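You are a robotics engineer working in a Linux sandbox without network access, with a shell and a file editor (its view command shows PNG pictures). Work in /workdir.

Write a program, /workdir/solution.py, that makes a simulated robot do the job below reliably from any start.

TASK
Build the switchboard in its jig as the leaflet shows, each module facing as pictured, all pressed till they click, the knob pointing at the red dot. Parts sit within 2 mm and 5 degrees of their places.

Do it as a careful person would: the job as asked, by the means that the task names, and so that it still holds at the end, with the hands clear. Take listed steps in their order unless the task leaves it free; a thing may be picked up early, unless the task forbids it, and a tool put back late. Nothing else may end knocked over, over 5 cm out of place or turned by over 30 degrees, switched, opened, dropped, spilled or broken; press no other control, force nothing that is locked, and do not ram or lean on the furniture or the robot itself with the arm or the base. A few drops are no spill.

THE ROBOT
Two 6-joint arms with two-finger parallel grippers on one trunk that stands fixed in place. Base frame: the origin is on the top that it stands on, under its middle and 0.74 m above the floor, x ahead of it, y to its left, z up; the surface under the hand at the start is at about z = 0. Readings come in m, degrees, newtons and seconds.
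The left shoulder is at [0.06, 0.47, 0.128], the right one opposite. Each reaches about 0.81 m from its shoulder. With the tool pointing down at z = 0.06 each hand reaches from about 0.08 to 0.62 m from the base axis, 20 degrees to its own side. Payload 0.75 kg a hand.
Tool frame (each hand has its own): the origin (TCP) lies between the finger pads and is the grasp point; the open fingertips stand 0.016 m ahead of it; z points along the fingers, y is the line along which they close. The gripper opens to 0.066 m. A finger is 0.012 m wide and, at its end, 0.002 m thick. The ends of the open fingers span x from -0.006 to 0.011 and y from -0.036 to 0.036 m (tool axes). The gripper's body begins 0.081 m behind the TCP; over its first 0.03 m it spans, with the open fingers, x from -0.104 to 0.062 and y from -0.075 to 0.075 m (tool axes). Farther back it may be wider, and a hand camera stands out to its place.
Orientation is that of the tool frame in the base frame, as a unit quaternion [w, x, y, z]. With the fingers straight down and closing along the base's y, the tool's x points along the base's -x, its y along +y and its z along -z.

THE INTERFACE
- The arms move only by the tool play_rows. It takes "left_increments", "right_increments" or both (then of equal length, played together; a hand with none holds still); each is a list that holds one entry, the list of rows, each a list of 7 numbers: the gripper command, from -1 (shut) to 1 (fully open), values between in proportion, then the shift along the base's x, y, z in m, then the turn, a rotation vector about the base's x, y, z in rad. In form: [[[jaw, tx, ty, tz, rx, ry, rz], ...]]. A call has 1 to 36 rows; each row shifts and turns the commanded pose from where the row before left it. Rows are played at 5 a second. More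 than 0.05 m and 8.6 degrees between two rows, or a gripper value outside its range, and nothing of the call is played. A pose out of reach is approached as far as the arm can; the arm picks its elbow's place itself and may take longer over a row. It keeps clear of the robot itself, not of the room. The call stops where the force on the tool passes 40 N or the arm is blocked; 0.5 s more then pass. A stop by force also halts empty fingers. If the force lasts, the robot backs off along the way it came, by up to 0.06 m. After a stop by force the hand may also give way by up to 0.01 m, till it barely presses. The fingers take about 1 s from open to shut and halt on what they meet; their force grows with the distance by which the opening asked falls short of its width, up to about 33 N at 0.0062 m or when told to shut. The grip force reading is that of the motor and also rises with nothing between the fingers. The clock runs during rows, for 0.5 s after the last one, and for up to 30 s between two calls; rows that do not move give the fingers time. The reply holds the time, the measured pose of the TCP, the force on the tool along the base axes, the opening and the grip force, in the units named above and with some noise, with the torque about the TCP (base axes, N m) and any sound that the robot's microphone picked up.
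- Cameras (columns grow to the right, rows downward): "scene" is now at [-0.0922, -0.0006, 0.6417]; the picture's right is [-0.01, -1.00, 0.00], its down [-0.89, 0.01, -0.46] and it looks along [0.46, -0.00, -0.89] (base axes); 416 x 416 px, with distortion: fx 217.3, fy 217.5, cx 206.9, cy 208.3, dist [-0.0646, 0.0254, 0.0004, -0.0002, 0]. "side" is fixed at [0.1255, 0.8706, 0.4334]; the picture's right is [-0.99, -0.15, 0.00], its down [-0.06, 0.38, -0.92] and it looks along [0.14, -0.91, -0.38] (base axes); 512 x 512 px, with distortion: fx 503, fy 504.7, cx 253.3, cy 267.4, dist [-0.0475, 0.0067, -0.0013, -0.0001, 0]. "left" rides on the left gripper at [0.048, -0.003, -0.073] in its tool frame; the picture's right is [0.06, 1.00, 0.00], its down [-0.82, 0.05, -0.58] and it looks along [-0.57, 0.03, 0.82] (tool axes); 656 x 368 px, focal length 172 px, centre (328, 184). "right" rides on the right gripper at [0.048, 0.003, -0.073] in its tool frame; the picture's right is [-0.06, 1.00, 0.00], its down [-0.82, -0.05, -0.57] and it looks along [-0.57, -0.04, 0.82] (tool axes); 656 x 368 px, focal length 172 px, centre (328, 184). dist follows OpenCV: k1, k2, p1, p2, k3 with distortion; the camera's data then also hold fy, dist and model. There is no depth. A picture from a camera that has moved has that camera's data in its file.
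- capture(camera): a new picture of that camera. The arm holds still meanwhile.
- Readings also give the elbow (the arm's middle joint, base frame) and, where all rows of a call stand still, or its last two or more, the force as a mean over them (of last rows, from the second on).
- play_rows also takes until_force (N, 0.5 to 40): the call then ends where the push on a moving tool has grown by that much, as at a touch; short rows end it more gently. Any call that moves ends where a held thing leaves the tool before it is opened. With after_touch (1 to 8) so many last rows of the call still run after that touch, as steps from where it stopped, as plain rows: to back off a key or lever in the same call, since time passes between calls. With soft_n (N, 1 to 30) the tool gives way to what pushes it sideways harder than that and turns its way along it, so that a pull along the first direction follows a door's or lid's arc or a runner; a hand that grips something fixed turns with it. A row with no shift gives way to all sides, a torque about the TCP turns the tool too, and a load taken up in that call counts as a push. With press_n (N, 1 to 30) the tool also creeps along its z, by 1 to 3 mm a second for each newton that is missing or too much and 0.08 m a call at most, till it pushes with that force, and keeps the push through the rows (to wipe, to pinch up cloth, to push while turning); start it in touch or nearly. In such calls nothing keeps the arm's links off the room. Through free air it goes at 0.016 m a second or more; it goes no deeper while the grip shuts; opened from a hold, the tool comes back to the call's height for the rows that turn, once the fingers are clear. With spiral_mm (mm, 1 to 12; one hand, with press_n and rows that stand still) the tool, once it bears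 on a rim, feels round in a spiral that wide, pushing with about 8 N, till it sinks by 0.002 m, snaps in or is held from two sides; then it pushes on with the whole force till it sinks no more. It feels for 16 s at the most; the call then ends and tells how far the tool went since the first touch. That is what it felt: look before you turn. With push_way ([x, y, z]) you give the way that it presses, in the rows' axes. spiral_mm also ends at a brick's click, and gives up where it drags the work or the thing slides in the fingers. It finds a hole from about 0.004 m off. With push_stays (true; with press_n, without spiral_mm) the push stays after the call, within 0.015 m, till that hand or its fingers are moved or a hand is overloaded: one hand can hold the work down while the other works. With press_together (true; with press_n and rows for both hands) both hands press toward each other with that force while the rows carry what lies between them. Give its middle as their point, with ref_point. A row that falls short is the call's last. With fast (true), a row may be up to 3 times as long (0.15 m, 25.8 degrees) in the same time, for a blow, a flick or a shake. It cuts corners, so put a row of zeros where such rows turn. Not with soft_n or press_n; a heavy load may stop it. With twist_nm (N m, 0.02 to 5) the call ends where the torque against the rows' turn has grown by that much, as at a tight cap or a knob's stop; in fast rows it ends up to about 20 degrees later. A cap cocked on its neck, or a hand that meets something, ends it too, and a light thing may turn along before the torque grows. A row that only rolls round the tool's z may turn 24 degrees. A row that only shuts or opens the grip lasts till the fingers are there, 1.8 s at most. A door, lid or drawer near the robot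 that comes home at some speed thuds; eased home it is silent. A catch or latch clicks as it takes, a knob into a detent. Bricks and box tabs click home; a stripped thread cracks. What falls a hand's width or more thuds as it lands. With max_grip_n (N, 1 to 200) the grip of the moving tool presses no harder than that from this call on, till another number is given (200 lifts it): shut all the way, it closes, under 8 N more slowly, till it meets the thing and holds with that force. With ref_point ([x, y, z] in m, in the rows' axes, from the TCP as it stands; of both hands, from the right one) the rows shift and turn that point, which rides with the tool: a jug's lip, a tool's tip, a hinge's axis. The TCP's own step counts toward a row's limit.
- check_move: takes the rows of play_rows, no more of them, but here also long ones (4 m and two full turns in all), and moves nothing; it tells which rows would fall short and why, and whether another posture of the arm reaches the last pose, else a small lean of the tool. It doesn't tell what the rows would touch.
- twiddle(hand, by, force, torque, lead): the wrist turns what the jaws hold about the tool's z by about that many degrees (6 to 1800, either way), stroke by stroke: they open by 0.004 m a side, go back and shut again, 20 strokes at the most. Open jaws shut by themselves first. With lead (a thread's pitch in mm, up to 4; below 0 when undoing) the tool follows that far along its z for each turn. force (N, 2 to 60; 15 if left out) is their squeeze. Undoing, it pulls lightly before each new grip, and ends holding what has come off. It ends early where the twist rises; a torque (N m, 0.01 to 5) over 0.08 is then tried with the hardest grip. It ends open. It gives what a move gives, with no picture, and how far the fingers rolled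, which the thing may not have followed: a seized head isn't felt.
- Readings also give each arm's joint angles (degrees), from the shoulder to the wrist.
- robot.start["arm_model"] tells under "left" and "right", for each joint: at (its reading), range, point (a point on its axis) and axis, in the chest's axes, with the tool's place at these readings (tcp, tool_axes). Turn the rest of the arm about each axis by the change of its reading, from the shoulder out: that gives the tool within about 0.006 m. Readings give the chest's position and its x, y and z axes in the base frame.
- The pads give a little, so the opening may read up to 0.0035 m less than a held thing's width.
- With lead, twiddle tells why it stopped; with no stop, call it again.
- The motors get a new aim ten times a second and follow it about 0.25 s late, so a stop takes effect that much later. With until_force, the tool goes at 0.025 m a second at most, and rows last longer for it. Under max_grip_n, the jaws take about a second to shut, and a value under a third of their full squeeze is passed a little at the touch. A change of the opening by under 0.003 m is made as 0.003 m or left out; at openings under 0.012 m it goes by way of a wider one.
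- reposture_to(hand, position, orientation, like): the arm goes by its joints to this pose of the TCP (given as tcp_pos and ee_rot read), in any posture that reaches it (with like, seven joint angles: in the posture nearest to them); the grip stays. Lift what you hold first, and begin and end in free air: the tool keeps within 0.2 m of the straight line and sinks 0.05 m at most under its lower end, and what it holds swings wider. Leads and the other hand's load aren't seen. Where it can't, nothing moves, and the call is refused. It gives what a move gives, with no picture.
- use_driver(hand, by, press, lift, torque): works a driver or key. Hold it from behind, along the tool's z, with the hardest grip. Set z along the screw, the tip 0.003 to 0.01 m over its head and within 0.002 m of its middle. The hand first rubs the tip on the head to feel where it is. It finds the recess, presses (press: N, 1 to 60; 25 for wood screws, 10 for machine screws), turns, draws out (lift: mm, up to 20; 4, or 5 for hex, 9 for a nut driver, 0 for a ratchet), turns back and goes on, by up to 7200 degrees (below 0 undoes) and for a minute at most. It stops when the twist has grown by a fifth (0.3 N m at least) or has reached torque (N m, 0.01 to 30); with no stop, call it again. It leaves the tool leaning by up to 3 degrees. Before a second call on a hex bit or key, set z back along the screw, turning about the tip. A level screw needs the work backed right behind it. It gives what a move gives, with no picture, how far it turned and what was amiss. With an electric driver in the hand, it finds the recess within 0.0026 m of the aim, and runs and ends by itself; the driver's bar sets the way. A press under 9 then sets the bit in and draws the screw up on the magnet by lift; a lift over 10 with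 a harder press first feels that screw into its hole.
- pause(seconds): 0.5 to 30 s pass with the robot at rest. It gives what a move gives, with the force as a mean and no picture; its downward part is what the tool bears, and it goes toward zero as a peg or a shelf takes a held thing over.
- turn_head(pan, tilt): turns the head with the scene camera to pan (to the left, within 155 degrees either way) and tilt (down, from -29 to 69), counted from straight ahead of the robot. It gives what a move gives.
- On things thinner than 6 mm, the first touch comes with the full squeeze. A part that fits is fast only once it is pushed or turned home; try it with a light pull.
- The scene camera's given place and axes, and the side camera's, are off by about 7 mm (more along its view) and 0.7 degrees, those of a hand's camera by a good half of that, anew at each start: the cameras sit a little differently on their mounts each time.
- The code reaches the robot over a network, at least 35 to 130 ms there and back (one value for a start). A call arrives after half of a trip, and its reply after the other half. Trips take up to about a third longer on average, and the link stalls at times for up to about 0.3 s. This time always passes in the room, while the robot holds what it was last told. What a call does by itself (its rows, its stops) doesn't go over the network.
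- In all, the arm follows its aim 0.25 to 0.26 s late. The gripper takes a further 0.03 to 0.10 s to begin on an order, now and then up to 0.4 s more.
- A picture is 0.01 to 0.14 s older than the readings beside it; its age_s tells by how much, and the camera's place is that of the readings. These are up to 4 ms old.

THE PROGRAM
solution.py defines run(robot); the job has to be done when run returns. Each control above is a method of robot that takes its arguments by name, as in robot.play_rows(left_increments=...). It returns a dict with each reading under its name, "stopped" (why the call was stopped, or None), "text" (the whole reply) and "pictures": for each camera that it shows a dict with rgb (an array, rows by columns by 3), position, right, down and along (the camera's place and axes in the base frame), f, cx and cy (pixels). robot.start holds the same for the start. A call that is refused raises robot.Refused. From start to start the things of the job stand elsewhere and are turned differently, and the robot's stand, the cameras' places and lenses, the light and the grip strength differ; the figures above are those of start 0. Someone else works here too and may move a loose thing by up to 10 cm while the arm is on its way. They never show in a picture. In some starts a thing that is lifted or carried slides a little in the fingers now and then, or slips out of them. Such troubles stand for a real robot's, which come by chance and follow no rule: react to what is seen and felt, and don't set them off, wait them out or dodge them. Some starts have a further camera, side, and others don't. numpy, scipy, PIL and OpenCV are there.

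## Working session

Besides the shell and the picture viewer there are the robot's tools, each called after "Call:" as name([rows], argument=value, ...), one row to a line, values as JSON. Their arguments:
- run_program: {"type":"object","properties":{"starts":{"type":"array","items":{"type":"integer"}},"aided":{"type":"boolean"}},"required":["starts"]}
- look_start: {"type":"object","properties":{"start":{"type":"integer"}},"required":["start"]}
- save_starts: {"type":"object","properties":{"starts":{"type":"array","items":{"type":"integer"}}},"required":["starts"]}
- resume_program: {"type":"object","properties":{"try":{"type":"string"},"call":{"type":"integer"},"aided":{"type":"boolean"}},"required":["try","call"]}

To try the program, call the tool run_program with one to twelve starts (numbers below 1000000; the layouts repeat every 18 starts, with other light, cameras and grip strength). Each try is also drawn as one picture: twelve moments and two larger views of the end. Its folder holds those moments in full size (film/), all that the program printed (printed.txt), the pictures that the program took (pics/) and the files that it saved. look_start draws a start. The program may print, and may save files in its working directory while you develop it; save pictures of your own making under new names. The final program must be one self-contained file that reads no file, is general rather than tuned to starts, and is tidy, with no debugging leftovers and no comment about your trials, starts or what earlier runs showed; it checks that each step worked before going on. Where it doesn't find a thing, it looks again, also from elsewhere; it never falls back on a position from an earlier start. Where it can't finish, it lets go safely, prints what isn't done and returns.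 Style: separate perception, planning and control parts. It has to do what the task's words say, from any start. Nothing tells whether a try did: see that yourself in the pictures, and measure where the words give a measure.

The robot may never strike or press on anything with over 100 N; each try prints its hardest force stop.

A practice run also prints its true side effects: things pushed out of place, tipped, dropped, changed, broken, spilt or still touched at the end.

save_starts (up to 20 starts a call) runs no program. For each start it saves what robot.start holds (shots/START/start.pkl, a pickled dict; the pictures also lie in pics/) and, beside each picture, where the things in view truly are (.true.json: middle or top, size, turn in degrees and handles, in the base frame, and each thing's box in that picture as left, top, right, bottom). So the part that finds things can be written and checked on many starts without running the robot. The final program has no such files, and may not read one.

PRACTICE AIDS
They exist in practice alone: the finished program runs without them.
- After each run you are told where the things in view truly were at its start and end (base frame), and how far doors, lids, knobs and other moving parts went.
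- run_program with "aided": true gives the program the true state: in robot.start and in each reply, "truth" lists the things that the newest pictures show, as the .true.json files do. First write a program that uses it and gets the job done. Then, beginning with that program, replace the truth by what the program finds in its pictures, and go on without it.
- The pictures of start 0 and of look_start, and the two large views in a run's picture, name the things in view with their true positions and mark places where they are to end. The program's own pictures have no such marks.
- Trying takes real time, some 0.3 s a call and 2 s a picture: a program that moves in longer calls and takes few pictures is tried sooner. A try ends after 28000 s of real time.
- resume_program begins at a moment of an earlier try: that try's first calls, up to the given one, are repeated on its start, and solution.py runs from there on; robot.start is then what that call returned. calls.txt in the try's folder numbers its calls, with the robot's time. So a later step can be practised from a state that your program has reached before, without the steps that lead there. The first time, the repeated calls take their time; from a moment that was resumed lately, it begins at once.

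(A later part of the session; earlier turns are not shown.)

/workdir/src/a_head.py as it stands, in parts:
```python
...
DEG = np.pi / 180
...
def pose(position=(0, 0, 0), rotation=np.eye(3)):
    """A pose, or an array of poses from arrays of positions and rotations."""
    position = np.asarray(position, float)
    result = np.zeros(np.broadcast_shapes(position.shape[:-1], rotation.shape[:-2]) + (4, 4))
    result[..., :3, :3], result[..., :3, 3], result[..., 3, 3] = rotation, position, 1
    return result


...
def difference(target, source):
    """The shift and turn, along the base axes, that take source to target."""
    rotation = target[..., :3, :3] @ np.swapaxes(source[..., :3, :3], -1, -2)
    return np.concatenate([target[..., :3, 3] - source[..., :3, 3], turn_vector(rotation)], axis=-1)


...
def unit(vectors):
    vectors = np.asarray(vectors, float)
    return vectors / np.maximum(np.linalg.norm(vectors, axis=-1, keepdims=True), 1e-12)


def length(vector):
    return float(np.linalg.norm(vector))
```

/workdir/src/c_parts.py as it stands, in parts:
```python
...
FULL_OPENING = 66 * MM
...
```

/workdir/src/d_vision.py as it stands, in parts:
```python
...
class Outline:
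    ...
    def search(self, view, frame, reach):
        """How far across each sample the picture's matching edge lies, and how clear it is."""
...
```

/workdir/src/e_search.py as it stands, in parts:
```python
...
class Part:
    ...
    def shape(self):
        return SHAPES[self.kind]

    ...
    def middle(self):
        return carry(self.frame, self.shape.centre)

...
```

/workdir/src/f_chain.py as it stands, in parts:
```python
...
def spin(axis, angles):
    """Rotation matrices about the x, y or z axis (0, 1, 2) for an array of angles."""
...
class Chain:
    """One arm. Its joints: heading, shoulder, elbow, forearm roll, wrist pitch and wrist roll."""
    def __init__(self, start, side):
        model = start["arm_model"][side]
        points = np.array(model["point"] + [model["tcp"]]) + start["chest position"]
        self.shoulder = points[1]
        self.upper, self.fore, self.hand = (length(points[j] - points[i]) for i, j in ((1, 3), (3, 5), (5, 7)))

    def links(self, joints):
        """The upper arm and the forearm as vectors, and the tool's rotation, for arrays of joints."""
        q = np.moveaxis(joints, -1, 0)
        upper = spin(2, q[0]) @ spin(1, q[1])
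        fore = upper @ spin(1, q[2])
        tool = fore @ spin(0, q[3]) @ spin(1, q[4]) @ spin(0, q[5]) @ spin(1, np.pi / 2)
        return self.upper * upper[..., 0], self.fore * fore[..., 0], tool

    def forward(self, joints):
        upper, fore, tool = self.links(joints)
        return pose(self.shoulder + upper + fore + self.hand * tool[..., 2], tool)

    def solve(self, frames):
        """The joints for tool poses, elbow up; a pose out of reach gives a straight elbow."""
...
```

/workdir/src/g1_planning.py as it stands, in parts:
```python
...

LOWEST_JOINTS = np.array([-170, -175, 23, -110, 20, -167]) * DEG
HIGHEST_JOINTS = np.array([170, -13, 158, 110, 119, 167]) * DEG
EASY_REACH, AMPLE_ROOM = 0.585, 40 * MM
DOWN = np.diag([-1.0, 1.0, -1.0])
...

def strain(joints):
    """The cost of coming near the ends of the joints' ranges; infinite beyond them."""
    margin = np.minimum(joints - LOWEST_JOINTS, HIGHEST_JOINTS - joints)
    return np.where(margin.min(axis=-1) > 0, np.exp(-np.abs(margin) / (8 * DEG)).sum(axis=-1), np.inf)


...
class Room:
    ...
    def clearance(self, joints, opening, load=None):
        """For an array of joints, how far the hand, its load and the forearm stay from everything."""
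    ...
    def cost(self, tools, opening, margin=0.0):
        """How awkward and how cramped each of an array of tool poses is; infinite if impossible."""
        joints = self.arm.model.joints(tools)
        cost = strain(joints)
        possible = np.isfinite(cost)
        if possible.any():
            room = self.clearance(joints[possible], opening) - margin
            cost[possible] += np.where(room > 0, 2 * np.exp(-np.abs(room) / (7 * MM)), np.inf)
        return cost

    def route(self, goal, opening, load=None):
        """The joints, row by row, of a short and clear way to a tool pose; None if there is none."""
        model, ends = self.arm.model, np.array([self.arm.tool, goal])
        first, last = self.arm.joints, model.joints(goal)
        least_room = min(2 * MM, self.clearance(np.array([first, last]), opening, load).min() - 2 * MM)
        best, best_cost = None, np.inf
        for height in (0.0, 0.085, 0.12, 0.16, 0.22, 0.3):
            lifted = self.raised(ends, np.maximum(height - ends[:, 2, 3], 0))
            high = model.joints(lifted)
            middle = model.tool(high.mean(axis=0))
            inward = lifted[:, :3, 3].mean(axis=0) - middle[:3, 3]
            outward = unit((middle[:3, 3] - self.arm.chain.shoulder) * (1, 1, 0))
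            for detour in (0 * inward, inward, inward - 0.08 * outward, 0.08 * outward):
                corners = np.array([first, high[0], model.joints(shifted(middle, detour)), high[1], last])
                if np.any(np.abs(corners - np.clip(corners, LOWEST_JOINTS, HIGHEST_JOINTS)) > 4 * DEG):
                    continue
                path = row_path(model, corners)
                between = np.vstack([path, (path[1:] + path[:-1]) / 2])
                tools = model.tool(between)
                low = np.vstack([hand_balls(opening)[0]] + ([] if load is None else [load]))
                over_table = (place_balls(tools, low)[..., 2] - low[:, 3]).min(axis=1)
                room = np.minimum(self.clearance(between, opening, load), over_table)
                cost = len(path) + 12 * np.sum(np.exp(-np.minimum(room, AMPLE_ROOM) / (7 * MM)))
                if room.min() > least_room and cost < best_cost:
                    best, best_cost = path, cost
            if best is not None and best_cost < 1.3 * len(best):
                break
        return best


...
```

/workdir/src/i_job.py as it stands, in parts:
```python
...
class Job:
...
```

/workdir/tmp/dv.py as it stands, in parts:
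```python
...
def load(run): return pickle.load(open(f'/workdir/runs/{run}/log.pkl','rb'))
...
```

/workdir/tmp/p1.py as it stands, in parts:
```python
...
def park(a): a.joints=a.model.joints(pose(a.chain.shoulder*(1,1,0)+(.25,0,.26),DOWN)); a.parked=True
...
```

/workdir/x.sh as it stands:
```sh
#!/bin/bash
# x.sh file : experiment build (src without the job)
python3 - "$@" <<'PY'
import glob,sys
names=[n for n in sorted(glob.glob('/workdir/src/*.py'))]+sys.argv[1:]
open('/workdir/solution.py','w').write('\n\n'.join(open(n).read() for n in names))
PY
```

```bash
cd /workdir && python3 - <<'EOF'
import re
def sub(f,a,b,n=1):
    s=open(f).read(); assert s.count(a)>=1,(f,a); open(f,'w').write(s.replace(a,b) if n==0 else s.replace(a,b,n))
sub('src/f_chain.py','''        self.upper, self.fore, self.hand = (length(points[j] - points[i]) for i, j in ((1, 3), (3, 5), (5, 7)))
''','''        self.upper, self.fore, self.hand = (length(points[j] - points[i]) for i, j in ((1, 3), (3, 5), (5, 7)))
        outward, inward = 62, 75
        self.lowest = np.array([-(inward if side == "left" else outward), -175, 23, -110, 20, -167]) * DEG
        self.highest = np.array([outward if side == "left" else inward, -13, 158, 110, 119, 167]) * DEG

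    def margins(self, joints):
        """How far each joint is from the nearer end of its range; negative beyond it."""
        return np.minimum(joints - self.lowest, self.highest - joints)
''')
sub('src/g1_planning.py','''LOWEST_JOINTS = np.array([-170, -175, 23, -110, 20, -167]) * DEG
HIGHEST_JOINTS = np.array([170, -13, 158, 110, 119, 167]) * DEG
''','')
sub('src/g1_planning.py','''def strain(joints):
    """The cost of coming near the ends of the joints' ranges; infinite beyond them."""
    margin = np.minimum(joints - LOWEST_JOINTS, HIGHEST_JOINTS - joints)
    return np.where(margin.min(axis=-1) > 0, np.exp(-np.abs(margin) / (8 * DEG)).sum(axis=-1), np.inf)
''','''def strain(margins):
    """The cost of coming near the ends of the joints' ranges; infinite beyond them."""
    ease = np.array([3, 8, 8, 8, 8, 8]) * DEG
    return np.where(margins.min(axis=-1) > 0, np.exp(-np.abs(margins) / ease).sum(axis=-1), np.inf)
''')
sub('src/g1_planning.py','cost = strain(joints)','cost = strain(self.arm.chain.margins(joints))')
sub('src/g1_planning.py','''                if np.any(np.abs(corners - np.clip(corners, LOWEST_JOINTS, HIGHEST_JOINTS)) > 4 * DEG):
                    continue
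''','''                corners[1:-1] = np.clip(corners[1:-1], chain.lowest, chain.highest)
''')
sub('src/g1_planning.py','model, ends = self.arm.model, np.array([self.arm.tool, goal])','chain, model, ends = self.arm.chain, self.arm.model, np.array([self.arm.tool, goal])')
sub('src/g1_planning.py','outward = unit((middle[:3, 3] - self.arm.chain.shoulder) * (1, 1, 0))','outward = unit((middle[:3, 3] - chain.shoulder) * (1, 1, 0))')
EOF
cat > tmp/e5.py <<'EOF'
import pickle, re
def run(robot):
    job = Job(robot); bench = job.bench; out = []
    rng = np.random.default_rng(1)
    for arm in bench.arms: job.driver.park(arm)
    for arm in bench.arms:
        room = bench.room(arm); ch = arm.chain
        q = rng.uniform(ch.lowest, ch.highest, (200000, 6)); t = ch.forward(q)
        ok = (t[:, 2, 3] > 0.01) & (t[:, 2, 3] < 0.2) & (t[:, 2, 2] < -0.4); q = q[ok]
        c = room.clearance(q, FULL_OPENING)
        pick = np.r_[np.flatnonzero((c > 0) & (c < 0.02))[:110], np.flatnonzero(c > 0.02)[:50]]
        for i in pick:
            path = room.route(ch.forward(q[i]), FULL_OPENING)
            if path is None: out.append((arm.side, q[i], c[i], None, 'no route')); continue
            path = path[np.unique(np.linspace(0, len(path) - 1, 30).round().astype(int))]
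            fr = ch.forward(np.vstack([arm.joints, path]))
            rows = [[1, *s] for s in difference(fr[1:], fr[:-1]).tolist()]
            try: r = robot.check_move(**{arm.side + '_increments': [rows]})['text']
            except robot.Refused as e: r = 'REFUSED ' + str(e)
            out.append((arm.side, q[i], c[i], path, r))
    pickle.dump(out, open('probe.pkl', 'wb'))
EOF
./x.sh tmp/e5.py
```

```text
(no output)
```

Call:
run_program(starts=[2])

```text
start 2: the program ran to its end; ended at 37 s after 258 calls; force stops 0; side effects: none; picture: runs/015_start2/film.png
truly, at the start (base frame, m): module grid middle [0.069, 0.174, 0.005], turned 154.0 degrees; pilot light middle [0.268, -0.388, 0.011], turned -140.0 degrees; rocker switch middle [0.083, -0.11, 0.011], turned 6.0 degrees; rocker switch middle [0.191, -0.29, 0.011], turned -50.0 degrees; rocker switch middle [0.294, -0.226, 0.011], turned 91.0 degrees; fan regulator middle [0.363, -0.273, 0.019], turned -118.0 degrees; outlet module middle [0.212, -0.143, 0.015], turned -109.0 degrees; regulator knob middle [0.357, 0.072, 0.007], turned 76.0 degrees; face plate middle [0.416, 0.39, 0.005], turned -73.0 degrees; switchboard leaflet middle [0.524, 0.012, 0.133], turned -89.0 degrees
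truly, at the end (base frame, m): module grid middle [0.069, 0.174, 0.005], turned 154.0 degrees; pilot light middle [0.268, -0.388, 0.011], turned -140.0 degrees; rocker switch middle [0.083, -0.11, 0.011], turned 6.0 degrees; rocker switch middle [0.191, -0.29, 0.011], turned -50.0 degrees; rocker switch middle [0.294, -0.226, 0.011], turned 91.0 degrees; fan regulator middle [0.363, -0.273, 0.019], turned -118.0 degrees; outlet module middle [0.212, -0.143, 0.015], turned -109.0 degrees; regulator knob middle [0.357, 0.072, 0.007], turned 76.0 degrees; face plate middle [0.416, 0.39, 0.005], turned -73.0 degrees
```

```bash
cd /workdir && cat > tmp/pr.py <<'EOF'
import sys; sys.path.insert(0,'/workdir/tmp')
from dv import *
import re
s=pickle.load(open('/workdir/shots/2/start.pkl','rb'))
L=pickle.load(open(f'/workdir/runs/{sys.argv[1]}/probe.pkl','rb')); print(len(L),sum(l[3] is None for l in L))
for side,q,c,path,t in L:
    ch=Chain(s,side)
    if path is None: print(side,'no route',np.degrees(q).round(0),ch.forward(q)[:3,3],round(c*1000)); continue
    m=re.search(r'\(row (\d+): ([^;]*)',t)
    if m:
        k=int(m.group(1))-1; print(side,k+1,len(path),np.degrees(path[k]).round(0),ch.forward(path[k])[:3,3],round(c*1000),m.group(2))
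    elif 'REF' in t: print(t)
EOF
python3 tmp/pr.py 015_start2
```

```text
320 64
left no route [-46. -71. 132. 102.  35.  -6.] [ 0.38  0.3   0.03] 7
left no route [  44.  -73.  132.  -35.   74. -101.] [ 0.23  0.48  0.03] 1
left no route [ 38. -65. 113.  40.  55. 160.] [ 0.25  0.75  0.01] 4
left no route [ -72.  -95.  155.   91.   20. -156.] [ 0.19  0.29  0.01] 9
left no route [  1. -51.  91. -63.  31.  33.] [ 0.59  0.39  0.03] 7
left no route [-42. -86. 141. -80.  28.  46.] [ 0.21  0.22  0.03] 16
left 29 30 [-61. -82. 143.  74.  59. 113.] [ 0.3   0.38  0.05] 5 the arm would meet the robot's body
left no route [ -38.  -57.  103.  -55.   65. -162.] [ 0.25  0.13  0.03] 8
left 20 30 [ -85. -138.  114.   37.  117.   94.] [ 0.17  0.46  0.29] 4 the arm would meet the robot's body
left no route [ 31. -26.  48.  46.  84. -79.] [ 0.43  0.86  0.01] 1
left 11 12 [  32. -106.  152.   54.   41.   32.] [ 0.15  0.65  0.04] 7 the arm would meet the robot's body
left 24 26 [-31. -75. 124. -20.  92. 140.] [ 0.14  0.35  0.08] 20 the arm would meet the robot's body
left no route [ 26. -43.  76.  49.  26.  17.] [ 0.57  0.79  0.02] 1
left 17 30 [  57. -144.  119.  -58.  115.  127.] [ 0.18  0.38  0.31] 1 the arm would meet the robot's body
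left 22 30 [  74. -149.  120.   24.  123. -119.] [-0.01  0.47  0.24] 16 the arm would meet the robot's body
left no route [-58. -27.  50. -27. 108. 158.] [ 0.21  0.06  0.02] 13
left no route [-25. -27.  50.  31.  22.  -8.] [ 0.7   0.21  0.02] 6
left 12 13 [ -19. -119.  147.    6.   48.   51.] [ 0.22  0.43  0.06] 9 the arm would meet the robot's body
left no route [-24. -50.  88.  19.  87. -21.] [ 0.38  0.39  0.03] 17
left no route [ 45. -55. 109. -31.  86. 139.] [ 0.29  0.55  0.03] 12
left no route [ -1. -25.  44. -38.  22. 145.] [ 0.77  0.41  0.04] 2
left no route [ 40. -24.  38.  36.  82.  34.] [ 0.41  0.92  0.01] 9
left no route [ -27.  -66.  126.  -88.   49. -163.] [ 0.29  0.18  0.03] 3
left 22 30 [  72. -139.  108.   14.  118. -118.] [ 0.03  0.52  0.29] 3 the arm would meet the robot's body
left no route [ 30. -94. 142.  26.  47. -97.] [ 0.18  0.61  0.02] 18
left no route [-39. -29.  46. -19.  93.   1.] [ 0.4   0.11  0.01] 15
left no route [ -34.  -30.   52.    1.  112. -130.] [ 0.4   0.24  0.03] 10
left no route [-72. -35.  67.  73.  38. -50.] [ 0.37 -0.08  0.03] 6
left 22 30 [ -83. -137.  109.  -16.  119.  157.] [ 0.02  0.43  0.28] 8 the arm would meet the robot's body
left no route [-67. -70. 126. -17.  79.  40.] [ 0.06  0.32  0.03] 8
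left 18 30 [  75. -128.  108.  -19.  118.  -53.] [ 0.13  0.52  0.28] 6 the arm would meet the robot's body
left no route [-27. -15.  29.  21.  20. 112.] [ 0.74  0.15  0.03] 2
left no route [ 21. -71. 127. -77.  40.  62.] [ 0.41  0.47  0.03] 6
left no route [ 36. -48.  82. -24.  84.  55.] [ 0.41  0.62  0.03] 12
left 16 16 [ -28. -138.  150.   55.   95.   58.] [ 0.16  0.6   0.16] 2 the arm would meet the robot's body
left 12 14 [ 60. -79. 129.  28.  90.   3.] [ 0.04  0.62  0.09] 5 the arm would meet the robot's body
left 8 8 [  19. -156.  139.   12.   74.   22.] [ 0.15  0.55  0.17] 10 the arm can't take that pose from this posture
left 29 30 [ -44. -107.  156.  105.   33.   98.] [ 0.31  0.38  0.09] 18 the arm would meet the robot's body
left no route [-58. -66. 115. -16.  71. -21.] [ 0.13  0.25  0.01] 20
left no route [ 41. -17.  26.  40.  93. -57.] [ 0.39  0.93  0.02] 6
left 9 11 [  18. -111.  138.    0.   68.  -30.] [ 0.19  0.51  0.08] 0 the arm would meet the robot's body
left no route [ 62. -77. 134. -61.  43.  83.] [ 0.29  0.64  0.01] 6
left no route [ 45. -21.  29. -16. 104. 107.] [ 0.46  0.79  0.01] 20
left no route [-27. -46.  87.  67.  50. -75.] [ 0.57  0.37  0.02] 4
left no route [ -42.  -61.  104.  -50.   51. -134.] [ 0.27  0.12  0.03] 19
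left no route [-49. -30.  48.  30.  79. -34.] [ 0.48  0.13  0.01] 9
left 11 12 [ 45. -87. 133.  27.  91. -13.] [ 0.06  0.6   0.1 ] 14 the arm would meet the robot's body
left no route [-53. -79. 135.  68.  21. -27.] [ 0.3   0.26  0.01] 2
left no route [ 60. -40.  72. -59.  43. -25.] [ 0.45  0.91  0.03] 7
left 12 12 [ -38. -129.  156.  -22.   30.  -70.] [ 0.18  0.33  0.07] 2 the arm would meet the robot's body
left no route [-21. -22.  38. -51.  35. -13.] [ 0.69  0.13  0.04] 3
left no route [-61. -90. 139. -15.  20. -96.] [ 0.18  0.22  0.02] 29
left no route [ 60. -91. 147.  62.  32. -95.] [ 0.09  0.7   0.01] 22
left no route [  15.  -23.   35.  -11.  114. -149.] [ 0.51  0.56  0.03] 21
left no route [ 33. -45.  72. -31.  44. 133.] [ 0.56  0.72  0.03] 26
right no route [ 39. -57. 106.   5.  87. 157.] [ 0.22 -0.32  0.02] 12
right 10 11 [  -2. -120.  149.  -42.   70.   12.] [ 0.16 -0.6   0.09] 7 the arm would meet the robot's body
right no route [  21.  -36.   60.  -30.   63. -138.] [ 0.6  -0.36  0.01] 17
right no route [ -7. -39.  66.  37.  56. 152.] [ 0.61 -0.44  0.02] 11
right no route [  55.  -92.  147.  -60.   39. -132.] [ 0.27 -0.37  0.03] 15
right no route [-16. -46.  83.   4.  94. -33.] [ 0.37 -0.54  0.02] 11
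right 21 21 [ -33. -110.  157.   80.   26.   27.] [ 0.29 -0.51  0.06] 11 the arm would meet the robot's body
right no route [  9. -63. 114. -42.  69. 103.] [ 0.34 -0.55  0.02] 11
right no route [  44.  -62.  119.  109.   28. -101.] [ 0.31 -0.11  0.02] 4
right 15 25 [ -66. -139.  116.  -38.  119. -109.] [-0.03 -0.52  0.28] 2 the arm would meet the robot's body
right 20 22 [ -30. -108.  140.   12.   65.  104.] [ 0.2  -0.51  0.07] 12 the arm would meet the robot's body
right no route [  16.  -70.  131.  -53.   66. -147.] [ 0.29 -0.56  0.03] 0
right 26 28 [ -23. -112.  136.   10.   89.  156.] [ 0.15 -0.47  0.11] 0 the arm would meet the robot's body
right 30 30 [-45. -96. 154.  83.  41. 121.] [ 0.29 -0.51  0.04] 16 the arm would meet the robot's body
right no route [ 32. -50.  85.  38.  57. 148.] [ 0.39 -0.14  0.02] 10
right no route [-14. -78. 140. -58.  51. 163.] [ 0.21 -0.64  0.01] 13
right 12 14 [ 69. -99. 135.   8.  75. 125.] [ 0.08 -0.35  0.07] 4 the arm would meet the robot's body
right 11 12 [  65. -155.  136.   -9.   70.  114.] [ 0.14 -0.36  0.2 ] 11 the arm would meet the robot's body
right 15 15 [ -35.  -98.  148.   50.   64. -136.] [ 0.23 -0.42  0.06] 17 the arm would meet the robot's body
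right no route [ 57. -32.  65. -58.  83.  93.] [ 0.46 -0.17  0.03] 3
right 13 23 [ -66. -136.  107.   14.  118.  -84.] [ 0.12 -0.49  0.29] 2 the arm would meet the robot's body
right 12 20 [  73. -140.  115.  -48.  119.   41.] [ 0.18 -0.51  0.3 ] 5 the arm would meet the robot's body
right no route [ 26. -72. 126.  22.  71. 149.] [ 0.18 -0.33  0.02] 10
right 25 30 [ -69. -139.  116.   35.  107.  138.] [ 0.18 -0.48  0.28] 10 the arm would meet the robot's body
right no route [-11. -52.  94. -59.  53. -96.] [ 0.47 -0.69  0.03] 17
right no route [  31.  -64.  112.   60.   41. -159.] [ 0.33 -0.17  0.02] 15
right 24 24 [ 55. -97. 135. -25. 108. -84.] [ 0.15 -0.48  0.15] 12 the arm would meet the robot's body
right no route [-18. -90. 148.  76.  22.  14.] [ 0.31 -0.48  0.01] 6
right no route [  19.  -23.   37.   36.   74. -161.] [ 0.58 -0.17  0.01] 1
right 20 30 [  76. -145.  117.   43.   99.  -60.] [-0.06 -0.39  0.3 ] 6 the arm would meet the robot's body
right 13 13 [  59. -129.  151.  -40.   69.    4.] [ 0.22 -0.45  0.1 ] 3 the arm would meet the robot's body
right no route [ -1. -85. 138. -66.  38.  41.] [ 0.32 -0.59  0.04] 19
right 22 30 [  86. -140.  112.  -32.  118. -162.] [ 0.15 -0.46  0.29] 6 the arm would meet the robot's body
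right no route [ 61. -44.  84.  87.  25. -97.] [ 0.27  0.08  0.02] 12
right no route [-53. -15.  25. -42. 100. -28.] [ 0.27 -0.98  0.02] 8
right no route [-24. -48.  92.  95.  26.  12.] [ 0.6  -0.61  0.03] 0
right no route [ 58. -20.  33. -35. 109.  82.] [ 0.41 -0.12  0.03] 14
right no route [ -31.  -44.   82.   19.   98. -123.] [ 0.37 -0.58  0.02] 8
right 8 9 [-42. -95. 131.  11.  95. -42.] [ 0.15 -0.5   0.11] 1 the arm would meet the robot's body
right 24 25 [  65. -107.  151.  -63.   68.  -65.] [ 0.26 -0.43  0.1 ] 5 the arm would meet the robot's body
right no route [  -1.  -46.   77.   31.   42. -165.] [ 0.6  -0.41  0.02] 16
right 11 12 [ -53. -118.  153.   48.   52.  -30.] [ 0.24 -0.51  0.07] 14 the arm would meet the robot's body
right no route [-44. -65. 117. -71.  36. -24.] [ 0.25 -0.82  0.02] 10
right 11 11 [  -4. -103.  148.  -45.   71.   53.] [ 0.14 -0.61  0.07] 14 the arm would meet the robot's body
right no route [-36. -88. 139.  17.  55. 114.] [ 0.21 -0.52  0.01] 10
right no route [ -54.  -50.   96.   11.   95. -143.] [ 0.24 -0.65  0.02] 13
right 14 16 [ -42. -102.  146.  -47.   67.  -56.] [ 0.06 -0.65  0.07] 2 the arm would meet the robot's body
```

```bash
cd /workdir && cat tmp/p1.py; cat tmp/c1.py | head -30; time python3 tmp/p1.py 0 $(seq 0 17) 2>&1 | cut -c1-250
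```

```text
import sys,time; sys.path.insert(0,'/workdir/tmp')
from c1 import *
class Fake:
    def __init__(s,st): s.start=st
def world(s,rng,jit=0):
    st=pickle.load(open(f'shots/{s}/start.pkl','rb')); v=View(st['pictures']['scene'])
    B=Bench([Arm(Fake(st),sd) for sd in ('left','right')])
    jig=find_large(v,'jig',(.28,0,0),.35); B.set_jig(jig,find_leaflet(v,jig.frame)); B.places=TopView(v,[]).table_places(.03)
    E=[]
    for t in truths(s):
        if KIND.get(t['name']) in('grid','plate'): E.append(find_large(v,KIND[t['name']],(.25,0,0),.55).frame[:2,3]-t['centre'][:2])
    E=np.mean(E,0)
    for t in truths(s):
        t['centre'][:2]+=E
        if t['name'] in KIND:
            k=KIND[t['name']]; rest='upright' if t['tilt']<40 else rng.choice(['left side','right side'])
            B.loose.append(Part(k,resting(k,rest,np.r_[t['centre'][:2],0],np.array([t['yaw']*DEG+jit*rng.uniform(0,7)]))[0]))
    for a in B.arms: park(a)
    return B
def park(a): a.joints=a.model.joints(pose(a.chain.shoulder*(1,1,0)+(.25,0,.26),DOWN)); a.parked=True
def drive(B,a,goal,opening,part=None,g=None):
    for o in B.arms:
        if o is not a: park(o)
    a.parked=False
    p=B.room(a,part).route(goal,opening,None if part is None else part_balls(part.shape,inverse(g.tool)))
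    a.joints=a.model.joints(goal)
    return 'NOROUTE' if p is None else len(p)
if __name__=='__main__':
  for s in map(int,sys.argv[2:]):
    rng=np.random.default_rng(s+int(sys.argv[1])*100); B=world(s,rng,int(sys.argv[1])>0); t0=time.time(); out=f'{s} jig {B.jig.frame[:2,3]} cal {[len(calibration_poses(B.room(a),B.jig.frame)) for a in B.arms]} looks {sum(look_pose([B.room(a) for a in B.arms],p.middle*(1,1,0)) is not None for p in B.loose)}:'
    for kind,x,z in STEPS:
        seat=B.jig.frame@pose((x*MM,0,z*MM)); part=min((p for p in B.loose if p.kind==kind),key=lambda p:length(p.middle-B.jig.middle)); out+=f' | {kind[:3]}'
        for n in range(5):
            c=MovePlanner(B,part,seat).first_grasp()
            if c is None: out+=' NOGRASP'; break
            a,g=c; r1=drive(B,a,part.frame@g.tool@pose(-STANDOFF*Z),g.opening); a.joints=a.model.joints(B.room(a).raised(part.frame@g.tool,LIFT))
            lean=np.degrees(np.arccos(min(1,-(part.frame@g.tool)[2,2])))
            T=MovePlanner(B,part,seat).destination(a,g)
            if T is None: out+=' NODEST'; break
            fin=np.allclose(T[:3,3],seat[:3,3])
            r2=drive(B,a,B.room(a).raised(T@g.tool,CARRYING_HEIGHT-T[2,3] if fin else LIFT),g.width,part,g); part.frame=T
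            out+=f' {a.side[0]}{lean:.0f}({r1},{r2})'
            if fin: break
            a.joints=a.model.joints(T@g.tool@pose(-STANDOFF*Z))
        B.add_fitted(part,seat)
    print(out,f'{time.time()-t0:.0f}s',flush=True)
import sys; sys.path.insert(0,'/workdir/tmp')
from dv import *
import json
def truths(s):
    T={}
    for f in sorted(glob.glob(f'/workdir/shots/{s}/pics/*.true.json')):
        for t in json.load(open(f))['things']: T[(t['name'],tuple(t['centre']))]=t
    return list(T.values())
def guesses(t):
    x,y,z=t['centre']; yaw=t['yaw']*DEG
    if t['tilt']>40: return [lying(x,y,yaw+k*np.pi,sd) for sd in (1,-1) for k in (0,)]
    return [flat_pose(x,y,0,yaw)]
if __name__=='__main__':
    ims=[]
    for s in range(18):
        st=pickle.load(open(f'shots/{s}/start.pkl','rb'))
        ims.append(st['pictures']['scene']['rgb'][70:400:,20:396,::-1])
    sheet([cv2.resize(i,None,fx=.68,fy=.68,interpolation=cv2.INTER_AREA) for i in ims],6)
0 jig [ 0.34 -0.03] cal [7, 7] looks 9: | gri l0(11,27) | pil r25(30,10) l47(20,27) l0(8,23) | roc r39(28,20) l0(15,24) | roc r5(19,19) r47(18,25) r0(27,10) | roc r47(14,23) r0(8,23) | reg r15(9,22) | out r0(11,18) | pla l15(19,14) | kno r0(14,13) 21
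1 jig [ 0.3   0.02] cal [6, 6] looks 9: | gri l0(16,16) | pil l32(17,35) l0(10,8) | roc l25(17,26) l0(29,24) | roc r32(12,25) r15(30,24) | roc r25(22,26) r0(29,24) | reg r0(16,16) | out r0(13,13) | pla l0(15,10) | kno r0(14,24) 7s
2 jig [ 0.24  0.07] cal [6, 6] looks 7: | gri NOGRASP | pil r5(9,34) l32(18,30) l0(11,8) | roc r39(27,41) l0(15,26) | roc r5(11,26) l32(18,30) l0(29,28) | roc r32(11,29) r15(30,20) | reg r0(12,12) | out r0(8,8) | pla l0(12,15) | kno l0(12,30) 18s
3 jig [ 0.33 -0.09] cal [6, 7] looks 9: | gri l15(10,11) r0(16,7) | pil r39(10,22) r0(28,22) | roc r32(26,31) r0(29,24) | roc r47(13,25) r0(8,18) | roc r32(12,17) r0(29,24) | reg r0(15,15) | out r0(12,12) | pla l15(13,17) | kno r0(26,24) 8s
4 jig [ 0.34  0.03] cal [7, 7] looks 9: | gri l0(12,12) | pil r25(12,7) l47(21,29) l0(8,22) | roc l25(14,15) l39(18,20) l0(28,24) | roc r25(13,18) l0(15,7) | roc r47(14,16) r15(10,19) | reg l0(16,26) | out r0(12,24) | pla l0(10,24) | kno r0(17,14) 19
5 jig [ 0.29  0.07] cal [6, 6] looks 9: | gri NOGRASP | pil l3(25,36) l47(29,27) l0(27,6) | roc l25(23,29) l0(30,23) | roc r5(14,21) r39(16,24) l0(15,27) | roc r5(13,21) r39(16,24) l0(15,7) | reg r0(12,12) | out r0(8,8) | pla l0(13,10) | kno r15(15,8
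6 jig [ 0.3   0.01] cal [6, 6] looks 8: | gri l0(8,13) | pil r39(15,21) l0(15,8) | roc r32(29,23) l0(15,8) | roc r25(29,9) l47(20,29) l0(27,10) | roc r32(12,23) r0(29,22) | reg r0(13,14) | out r0(12,12) | pla l0(10,16) | kno r0(21,31) 12s
7 jig [ 0.3  -0.08] cal [6, 6] looks 8: | gri l15(11,11) | pil r3(8,18) r32(8,28) r0(11,10) | roc r25(7,20) l47(17,25) l0(8,24) | roc r5(12,27) r32(39,30) r0(29,28) | roc NOGRASP | reg r0(11,10) | out r0(13,16) | pla l15(11,14) | kno r0(12,29) 27s
8 jig [ 0.23 -0.07] cal [5, 6] looks 6: | gri NOGRASP | pil NOGRASP | roc r32(13,20) r0(11,9) | roc r43(13,14) r32(16,18) r0(11,9) | roc r39(27,31) r0(9,9) | reg r0(17,17) | out r0(15,17) | pla l15(9,16) | kno r0(21,11) 15s
9 jig [ 0.34  0.01] cal [7, 7] looks 9: | gri l0(13,25) | pil r25(13,5) l47(17,25) l0(27,8) | roc r25(15,27) l0(15,7) | roc r32(14,17) l0(14,24) | roc r5(10,10) r39(16,27) l0(15,8) | reg r0(17,11) | out r0(11,11) | pla l0(12,25) | kno r0(15,25) 19s
10 jig [ 0.34  0.02] cal [7, 7] looks 9: | gri l15(15,27) | pil r32(22,17) l0(13,8) | roc r32(14,30) l0(13,8) | roc r25(12,12) l47(20,25) l0(27,12) | roc r3(10,11) r39(27,27) l0(14,8) | reg r0(14,13) | out r0(9,9) | pla l0(9,15) | kno r0(11,22) 19s
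11 jig [ 0.29  0.02] cal [6, 6] looks 9: | gri l0(13,13) | pil l47(21,28) l0(8,23) | roc r32(12,21) l0(15,27) | roc r47(19,30) l0(15,30) | roc r3(9,15) r47(10,22) r0(8,15) | reg r0(17,16) | out r0(10,26) | pla l0(8,18) | kno l0(15,15) 13s
12 jig [ 0.29 -0.02] cal [6, 6] looks 9: | gri l0(11,33) | pil r32(14,18) l0(15,27) | roc l47(9,26) l0(27,7) | roc r43(20,13) l47(18,25) l0(8,24) | roc r0(19,31) | reg r0(12,12) | out r0(10,10) | pla l0(9,24) | kno r15(16,17) 12s
13 jig [ 0.34 -0.07] cal [6, 7] looks 9: | gri l15(19,11) r0(15,27) | pil r25(35,28) r0(12,11) | roc l39(18,25) l0(27,8) | roc r3(22,30) r47(29,25) r0(27,11) | roc r39(12,18) r0(28,28) | reg r0(18,15) | out r0(27,7) | pla l15(14,14) | kno r0(19,13) 1
14 jig [ 0.16 -0.  ] cal [2, 2] looks 7: | gri r15(17,17) | pil l32(12,19) r15(16,7) | roc l5(16,12) r47(19,25) r15(10,20) | roc l47(20,19) r15(15,19) | roc NOGRASP | reg NOGRASP | out l15(13,26) | pla r0(11,17) | kno NOGRASP 25s
15 jig [ 0.35 -0.09] cal [6, 7] looks 9: | gri NOGRASP | pil r25(11,17) r0(12,10) | roc r25(8,16) r47(15,27) r0(27,9) | roc r25(11,23) r0(12,12) | roc r25(21,22) r32(15,22) r0(29,22) | reg r0(14,13) | out r0(14,15) | pla l15(8,17) | kno r0(12,18) 20s
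16 jig [ 0.26  0.02] cal [6, 6] looks 9: | gri l15(13,9) | pil r25(14,18) r47(19,33) l0(15,8) | roc r25(15,21) l0(15,26) | roc r3(12,16) r47(10,36) l0(15,30) | roc r31(11,7) r0(15,23) | reg r0(27,27) | out r0(8,8) | pla l0(15,12) | kno r0(16,14) 18s
17 jig [ 0.34  0.08] cal [7, 6] looks 9: | gri l0(16,14) | pil r32(11,23) l0(13,8) | roc l3(11,17) l32(27,28) l0(10,8) | roc r3(26,34) r39(9,27) l0(13,24) | roc r32(15,30) l0(13,24) | reg r15(10,23) | out r0(10,9) | pla l0(15,28) | kno r15(13,16) 18s
real	5m43.670s
user	5m51.977s
sys	0m2.310s
```

```bash
cd /workdir && cat > tmp/e5.py <<'EOF'
import pickle, re
def run(robot):
    job = Job(robot); bench = job.bench; out = []
    for arm in bench.arms: job.driver.park(arm)
    for arm in bench.arms[:1]:
        ch = arm.chain
        for x, y in ((0.075, 0.027), (0.1, 0.036), (0.13, 0.047), (0.16, 0.058), (0.19, 0.07), (0.07, 0.17), (0.1, 0.17), (0.02, 0.2), (-0.03, 0.2), (-0.08, 0.22), (0.16, 0), (0.17, 0), (0.18, 0), (0.15, 0.08)):
            for yaw in (0, 90, -90):
                goal = pose((x, y, 0.06), spin(2, yaw * DEG) @ DOWN)
                fr = np.array([ch.forward(arm.joints), pose((0.3, 0.2, 0.15), DOWN), goal])
                rows = [[1, *s] for s in difference(fr[1:], fr[:-1]).tolist()]
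                try: r = robot.check_move(**{arm.side + '_increments': [rows]})['text']
                except robot.Refused as e: r = 'REFUSED ' + str(e)
                out.append((x, y, yaw, round(np.degrees(ch.solve(goal)[0]), 1), r))
    pickle.dump(out, open('probe.pkl', 'wb'))
EOF
./x.sh tmp/e5.py
```

```text
(no output)
```

Call:
run_program(starts=[14])

```text
start 14: the program ran to its end; ended at 12 s after 44 calls; force stops 0; side effects: none; picture: runs/016_start14/film.png
truly, at the start (base frame, m): module grid middle [0.39, -0.211, 0.005], turned -15.0 degrees; pilot light middle [0.216, 0.348, 0.011], turned 116.0 degrees; rocker switch middle [0.289, 0.133, 0.011], turned 56.0 degrees; rocker switch middle [0.259, 0.227, 0.011], turned 177.0 degrees; rocker switch middle [0.18, 0.146, 0.011], turned 171.0 degrees; fan regulator middle [-0.006, 0.157, 0.019], turned -142.0 degrees; outlet module middle [0.132, 0.223, 0.015], turned -81.0 degrees; regulator knob middle [0.046, 0.293, 0.007], turned -57.0 degrees; face plate middle [0.131, -0.273, 0.005], turned 163.0 degrees
truly, at the end (base frame, m): module grid middle [0.39, -0.211, 0.005], turned -15.0 degrees; pilot light middle [0.216, 0.348, 0.011], turned 116.0 degrees; rocker switch middle [0.289, 0.133, 0.011], turned 56.0 degrees; rocker switch middle [0.259, 0.227, 0.011], turned 177.0 degrees; rocker switch middle [0.18, 0.146, 0.011], turned 171.0 degrees; fan regulator middle [-0.006, 0.157, 0.019], turned -142.0 degrees; outlet module middle [0.132, 0.223, 0.015], turned -81.0 degrees; regulator knob middle [0.046, 0.293, 0.007], turned -57.0 degrees; face plate middle [0.131, -0.273, 0.005], turned 163.0 degrees
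```

```bash
cd /workdir && python3 - <<'EOF'
import pickle,re
for l in pickle.load(open('/workdir/runs/016_start14/probe.pkl','rb')): print(*l[:4],l[4][28:260])
EOF
```

```text
0.075 0.027 0 -88.1 row 2 (row 2: the arm would meet the robot's body; short by 0.108 m and 0.0 degrees; no clear posture reaches the last pose from here; it does with the tool turned by [0.0, 30.0, 0.0] degrees about the base axes)
0.075 0.027 90 -88.1 row 2 (row 2: the arm would meet the robot's body; short by 0.108 m and 33.0 degrees; no clear posture reaches the last pose from here; it does with the tool turned by [0.0, 30.0, 1.0] degrees about the base axes)
0.075 0.027 -90 -88.1 row 2 (row 2: the arm would meet the robot's body; short by 0.105 m and 32.0 degrees; no clear posture reaches the last pose from here; it does with the tool turned by [0.0, 30.0, -1.0] degrees about the base axes)
0.1 0.036 0 -84.8 row 2 (row 2: the arm would meet the robot's body; short by 0.08 m and 0.0 degrees; no clear posture reaches the last pose from here; it does with the tool turned by [-21.0, 21.0, -1.0] degrees about the base axes)
0.1 0.036 90 -84.8 row 2 (row 2: the arm would meet the robot's body; short by 0.078 m and 26.0 degrees; no clear posture reaches the last pose from here; it does with the tool turned by [-21.0, 21.0, 1.0] degrees about the base axes)
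0.1 0.036 -90 -84.8 row 2 (row 2: the arm would meet the robot's body; short by 0.076 m and 25.0 degrees; no clear posture reaches the last pose from here; it does with the tool turned by [0.0, 30.0, -1.0] degrees about the base axes)
0.13 0.047 0 -80.6 row 2 (row 2: the arm would meet the robot's body; short by 0.044 m and 0.0 degrees; no clear posture reaches the last pose from here; it does with the tool turned by [-11.0, 11.0, 0.0] degrees about the base axes)
0.13 0.047 90 -80.6 row 2 (row 2: the arm would meet the robot's body; short by 0.04 m and 15.0 degrees; no clear posture reaches the last pose from here; it does with the tool turned by [-11.0, 11.0, 0.0] degrees about the base axes)
0.13 0.047 -90 -80.6 row 2 (row 2: the arm would meet the robot's body; short by 0.038 m and 14.0 degrees; no clear posture reaches the last pose from here; it does with the tool turned by [0.0, 15.0, 0.0] degrees about the base axes)
0.16 0.058 0 -76.4 row 2 (row 2: the arm would meet the robot's body; short by 0.005 m and 0.0 degrees; no clear posture reaches the last pose from here; it does with the tool turned by [-15.0, 0.0, 0.0] degrees about the base axes)
0.16 0.058 90 -76.4 
0.16 0.058 -90 -76.4 
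0.19 0.07 0 -72.0 
0.19 0.07 90 -72.0 
0.19 0.07 -90 -72.0 
0.07 0.17 0 -88.1 row 2 (row 2: the arm would meet the robot's body; short by 0.072 m and 0.0 degrees; no clear posture reaches the last pose from here; it does with the tool turned by [-21.0, 21.0, -1.0] degrees about the base axes)
0.07 0.17 90 -88.1 row 2 (row 2: the arm would meet the robot's body; short by 0.07 m and 25.0 degrees; no clear posture reaches the last pose from here; it does with the tool turned by [-21.0, 21.0, 1.0] degrees about the base axes)
0.07 0.17 -90 -88.1 row 2 (row 2: the arm would meet the robot's body; short by 0.068 m and 24.0 degrees; no clear posture reaches the last pose from here; it does with the tool turned by [0.0, 30.0, -1.0] degrees about the base axes)
0.1 0.17 0 -82.4 row 2 (row 2: the arm would meet the robot's body; short by 0.041 m and 0.0 degrees; no clear posture reaches the last pose from here; it does with the tool turned by [-11.0, 11.0, 0.0] degrees about the base axes)
0.1 0.17 90 -82.4 row 2 (row 2: the arm would meet the robot's body; short by 0.037 m and 15.0 degrees; no clear posture reaches the last pose from here; it does with the tool turned by [-11.0, 11.0, 0.0] degrees about the base axes)
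0.1 0.17 -90 -82.4 row 2 (row 2: the arm would meet the robot's body; short by 0.035 m and 14.0 degrees; no clear posture reaches the last pose from here; it does with the tool turned by [0.0, 15.0, 0.0] degrees about the base axes)
0.02 0.2 0 -98.5 row 2 (row 2: the arm would meet the robot's body; short by 0.118 m and 0.0 degrees; no clear posture reaches the last pose from here)
0.02 0.2 90 -98.5 row 2 (row 2: the arm would meet the robot's body; short by 0.116 m and 36.0 degrees; no clear posture reaches the last pose from here)
0.02 0.2 -90 -98.5 row 2 (row 2: the arm would meet the robot's body; short by 0.114 m and 35.0 degrees; no clear posture reaches the last pose from here)
-0.03 0.2 0 -108.5 row 2 (row 2: the arm would meet the robot's body; short by 0.168 m and 0.0 degrees; no clear posture reaches the last pose from here)
-0.03 0.2 90 -108.5 row 2 (row 2: the arm would meet the robot's body; short by 0.166 m and 44.0 degrees; no clear posture reaches the last pose from here)
-0.03 0.2 -90 -108.5 row 2 (row 2: the arm would meet the robot's body; short by 0.164 m and 43.0 degrees; no clear posture reaches the last pose from here)
-0.08 0.22 0 -119.3 row 2 (row 2: the arm would meet the robot's body; short by 0.215 m and 0.0 degrees; no clear posture reaches the last pose from here)
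-0.08 0.22 90 -119.3 row 2 (row 2: the arm would meet the robot's body; short by 0.215 m and 50.0 degrees; no clear posture reaches the last pose from here)
-0.08 0.22 -90 -119.3 row 2 (row 2: the arm would meet the robot's body; short by 0.213 m and 49.0 degrees; no clear posture reaches the last pose from here)
0.16 0 0 -78.0 row 2 (row 2: the arm would meet the robot's body; short by 0.026 m and 0.0 degrees; no clear posture reaches the last pose from here; it does with the tool turned by [-11.0, 11.0, 0.0] degrees about the base axes)
0.16 0 90 -78.0 row 2 (row 2: the arm would meet the robot's body; short by 0.02 m and 7.0 degrees; no clear posture reaches the last pose from here; it does with the tool turned by [-11.0, 11.0, 0.0] degrees about the base axes)
0.16 0 -90 -78.0 row 2 (row 2: the arm would meet the robot's body; short by 0.016 m and 5.0 degrees; no clear posture reaches the last pose from here; it does with the tool turned by [0.0, 15.0, 0.0] degrees about the base axes)
0.17 0 0 -76.9 row 2 (row 2: the arm would meet the robot's body; short by 0.012 m and 0.0 degrees; no clear posture reaches the last pose from here; it does with the tool turned by [-15.0, 0.0, 0.0] degrees about the base axes)
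0.17 0 90 -76.9 row 2 (row 2: the arm would meet the robot's body; short by 0.005 m and 2.0 degrees; no clear posture reaches the last pose from here; it does with the tool turned by [-15.0, 0.0, 0.0] degrees about the base axes)
0.17 0 -90 -76.9 
0.18 0 0 -75.7 
0.18 0 90 -75.7 
0.18 0 -90 -75.7 
0.15 0.08 0 -77.0 row 2 (row 2: the arm would meet the robot's body; short by 0.012 m and 0.0 degrees; no clear posture reaches the last pose from here; it does with the tool turned by [-15.0, 0.0, 0.0] degrees about the base axes)
0.15 0.08 90 -77.0 row 2 (row 2: the arm would meet the robot's body; short by 0.006 m and 2.0 degrees; no clear posture reaches the last pose from here; it does with the tool turned by [-15.0, 0.0, 0.0] degrees about the base axes)
0.15 0.08 -90 -77.0 
```

Call:
look_start(start=14)

```text
clock: 0.0
left_tcp_pos: [0.3299, 0.1301, 0.2668]
left_ee_rot: [-0.004, 0.001, 1.0, 0.005]
left_force: [-0.6, 0.9, -1.1]
left_wrist_torque: [0.0, 0.0, 0.03]
left_grip_width: 0.0659
left_gripper_force: 0.0
left_joint angles: [51.5, 17.1, 0.0, 59.6, 0.0, 104.2, 51.4]
left_elbow: [0.1499, 0.356, 0.3972]
right_tcp_pos: [0.322, -0.1482, 0.2234]
right_ee_rot: [-0.005, 0.001, 1.0, -0.004]
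right_force: [0.5, 0.1, 0.1]
right_wrist_torque: [0.01, 0.0, 0.02]
right_grip_width: 0.0659
right_gripper_force: 0.1
right_joint angles: [50.8, 11.5, 0.0, 76.0, 0.1, 93.3, 50.8]
right_elbow: [0.1349, -0.3791, 0.4101]
chest position: [0.0002, 0.0, 0.128]
chest axes: [[1.0, -0.0002, 0.0], [0.0002, 1.0, 0.0], [0.0, 0.0, 1.0]]
head pan, tilt: [-3.6, 65.8]
pictures: runs/017_start14/pics/000_scene.png, runs/017_start14/pics/000_right.png, runs/017_start14/pics/000_left.png, runs/017_start14/pics/000_side.png
```

```bash
cd /workdir && python3 - <<'EOF'
import cv2,numpy as np
a=cv2.imread('runs/017_start14/pics/000_scene.png'); b=cv2.imread('runs/017_start14/pics/000_side.png')
print(a.shape,b.shape)
h=760
cv2.imwrite('tmp/a.png',np.hstack([cv2.resize(i,(int(i.shape[1]*h/i.shape[0]),h)) for i in (a,b)]))
EOF
```

```text
(416, 416, 3) (512, 512, 3)
```

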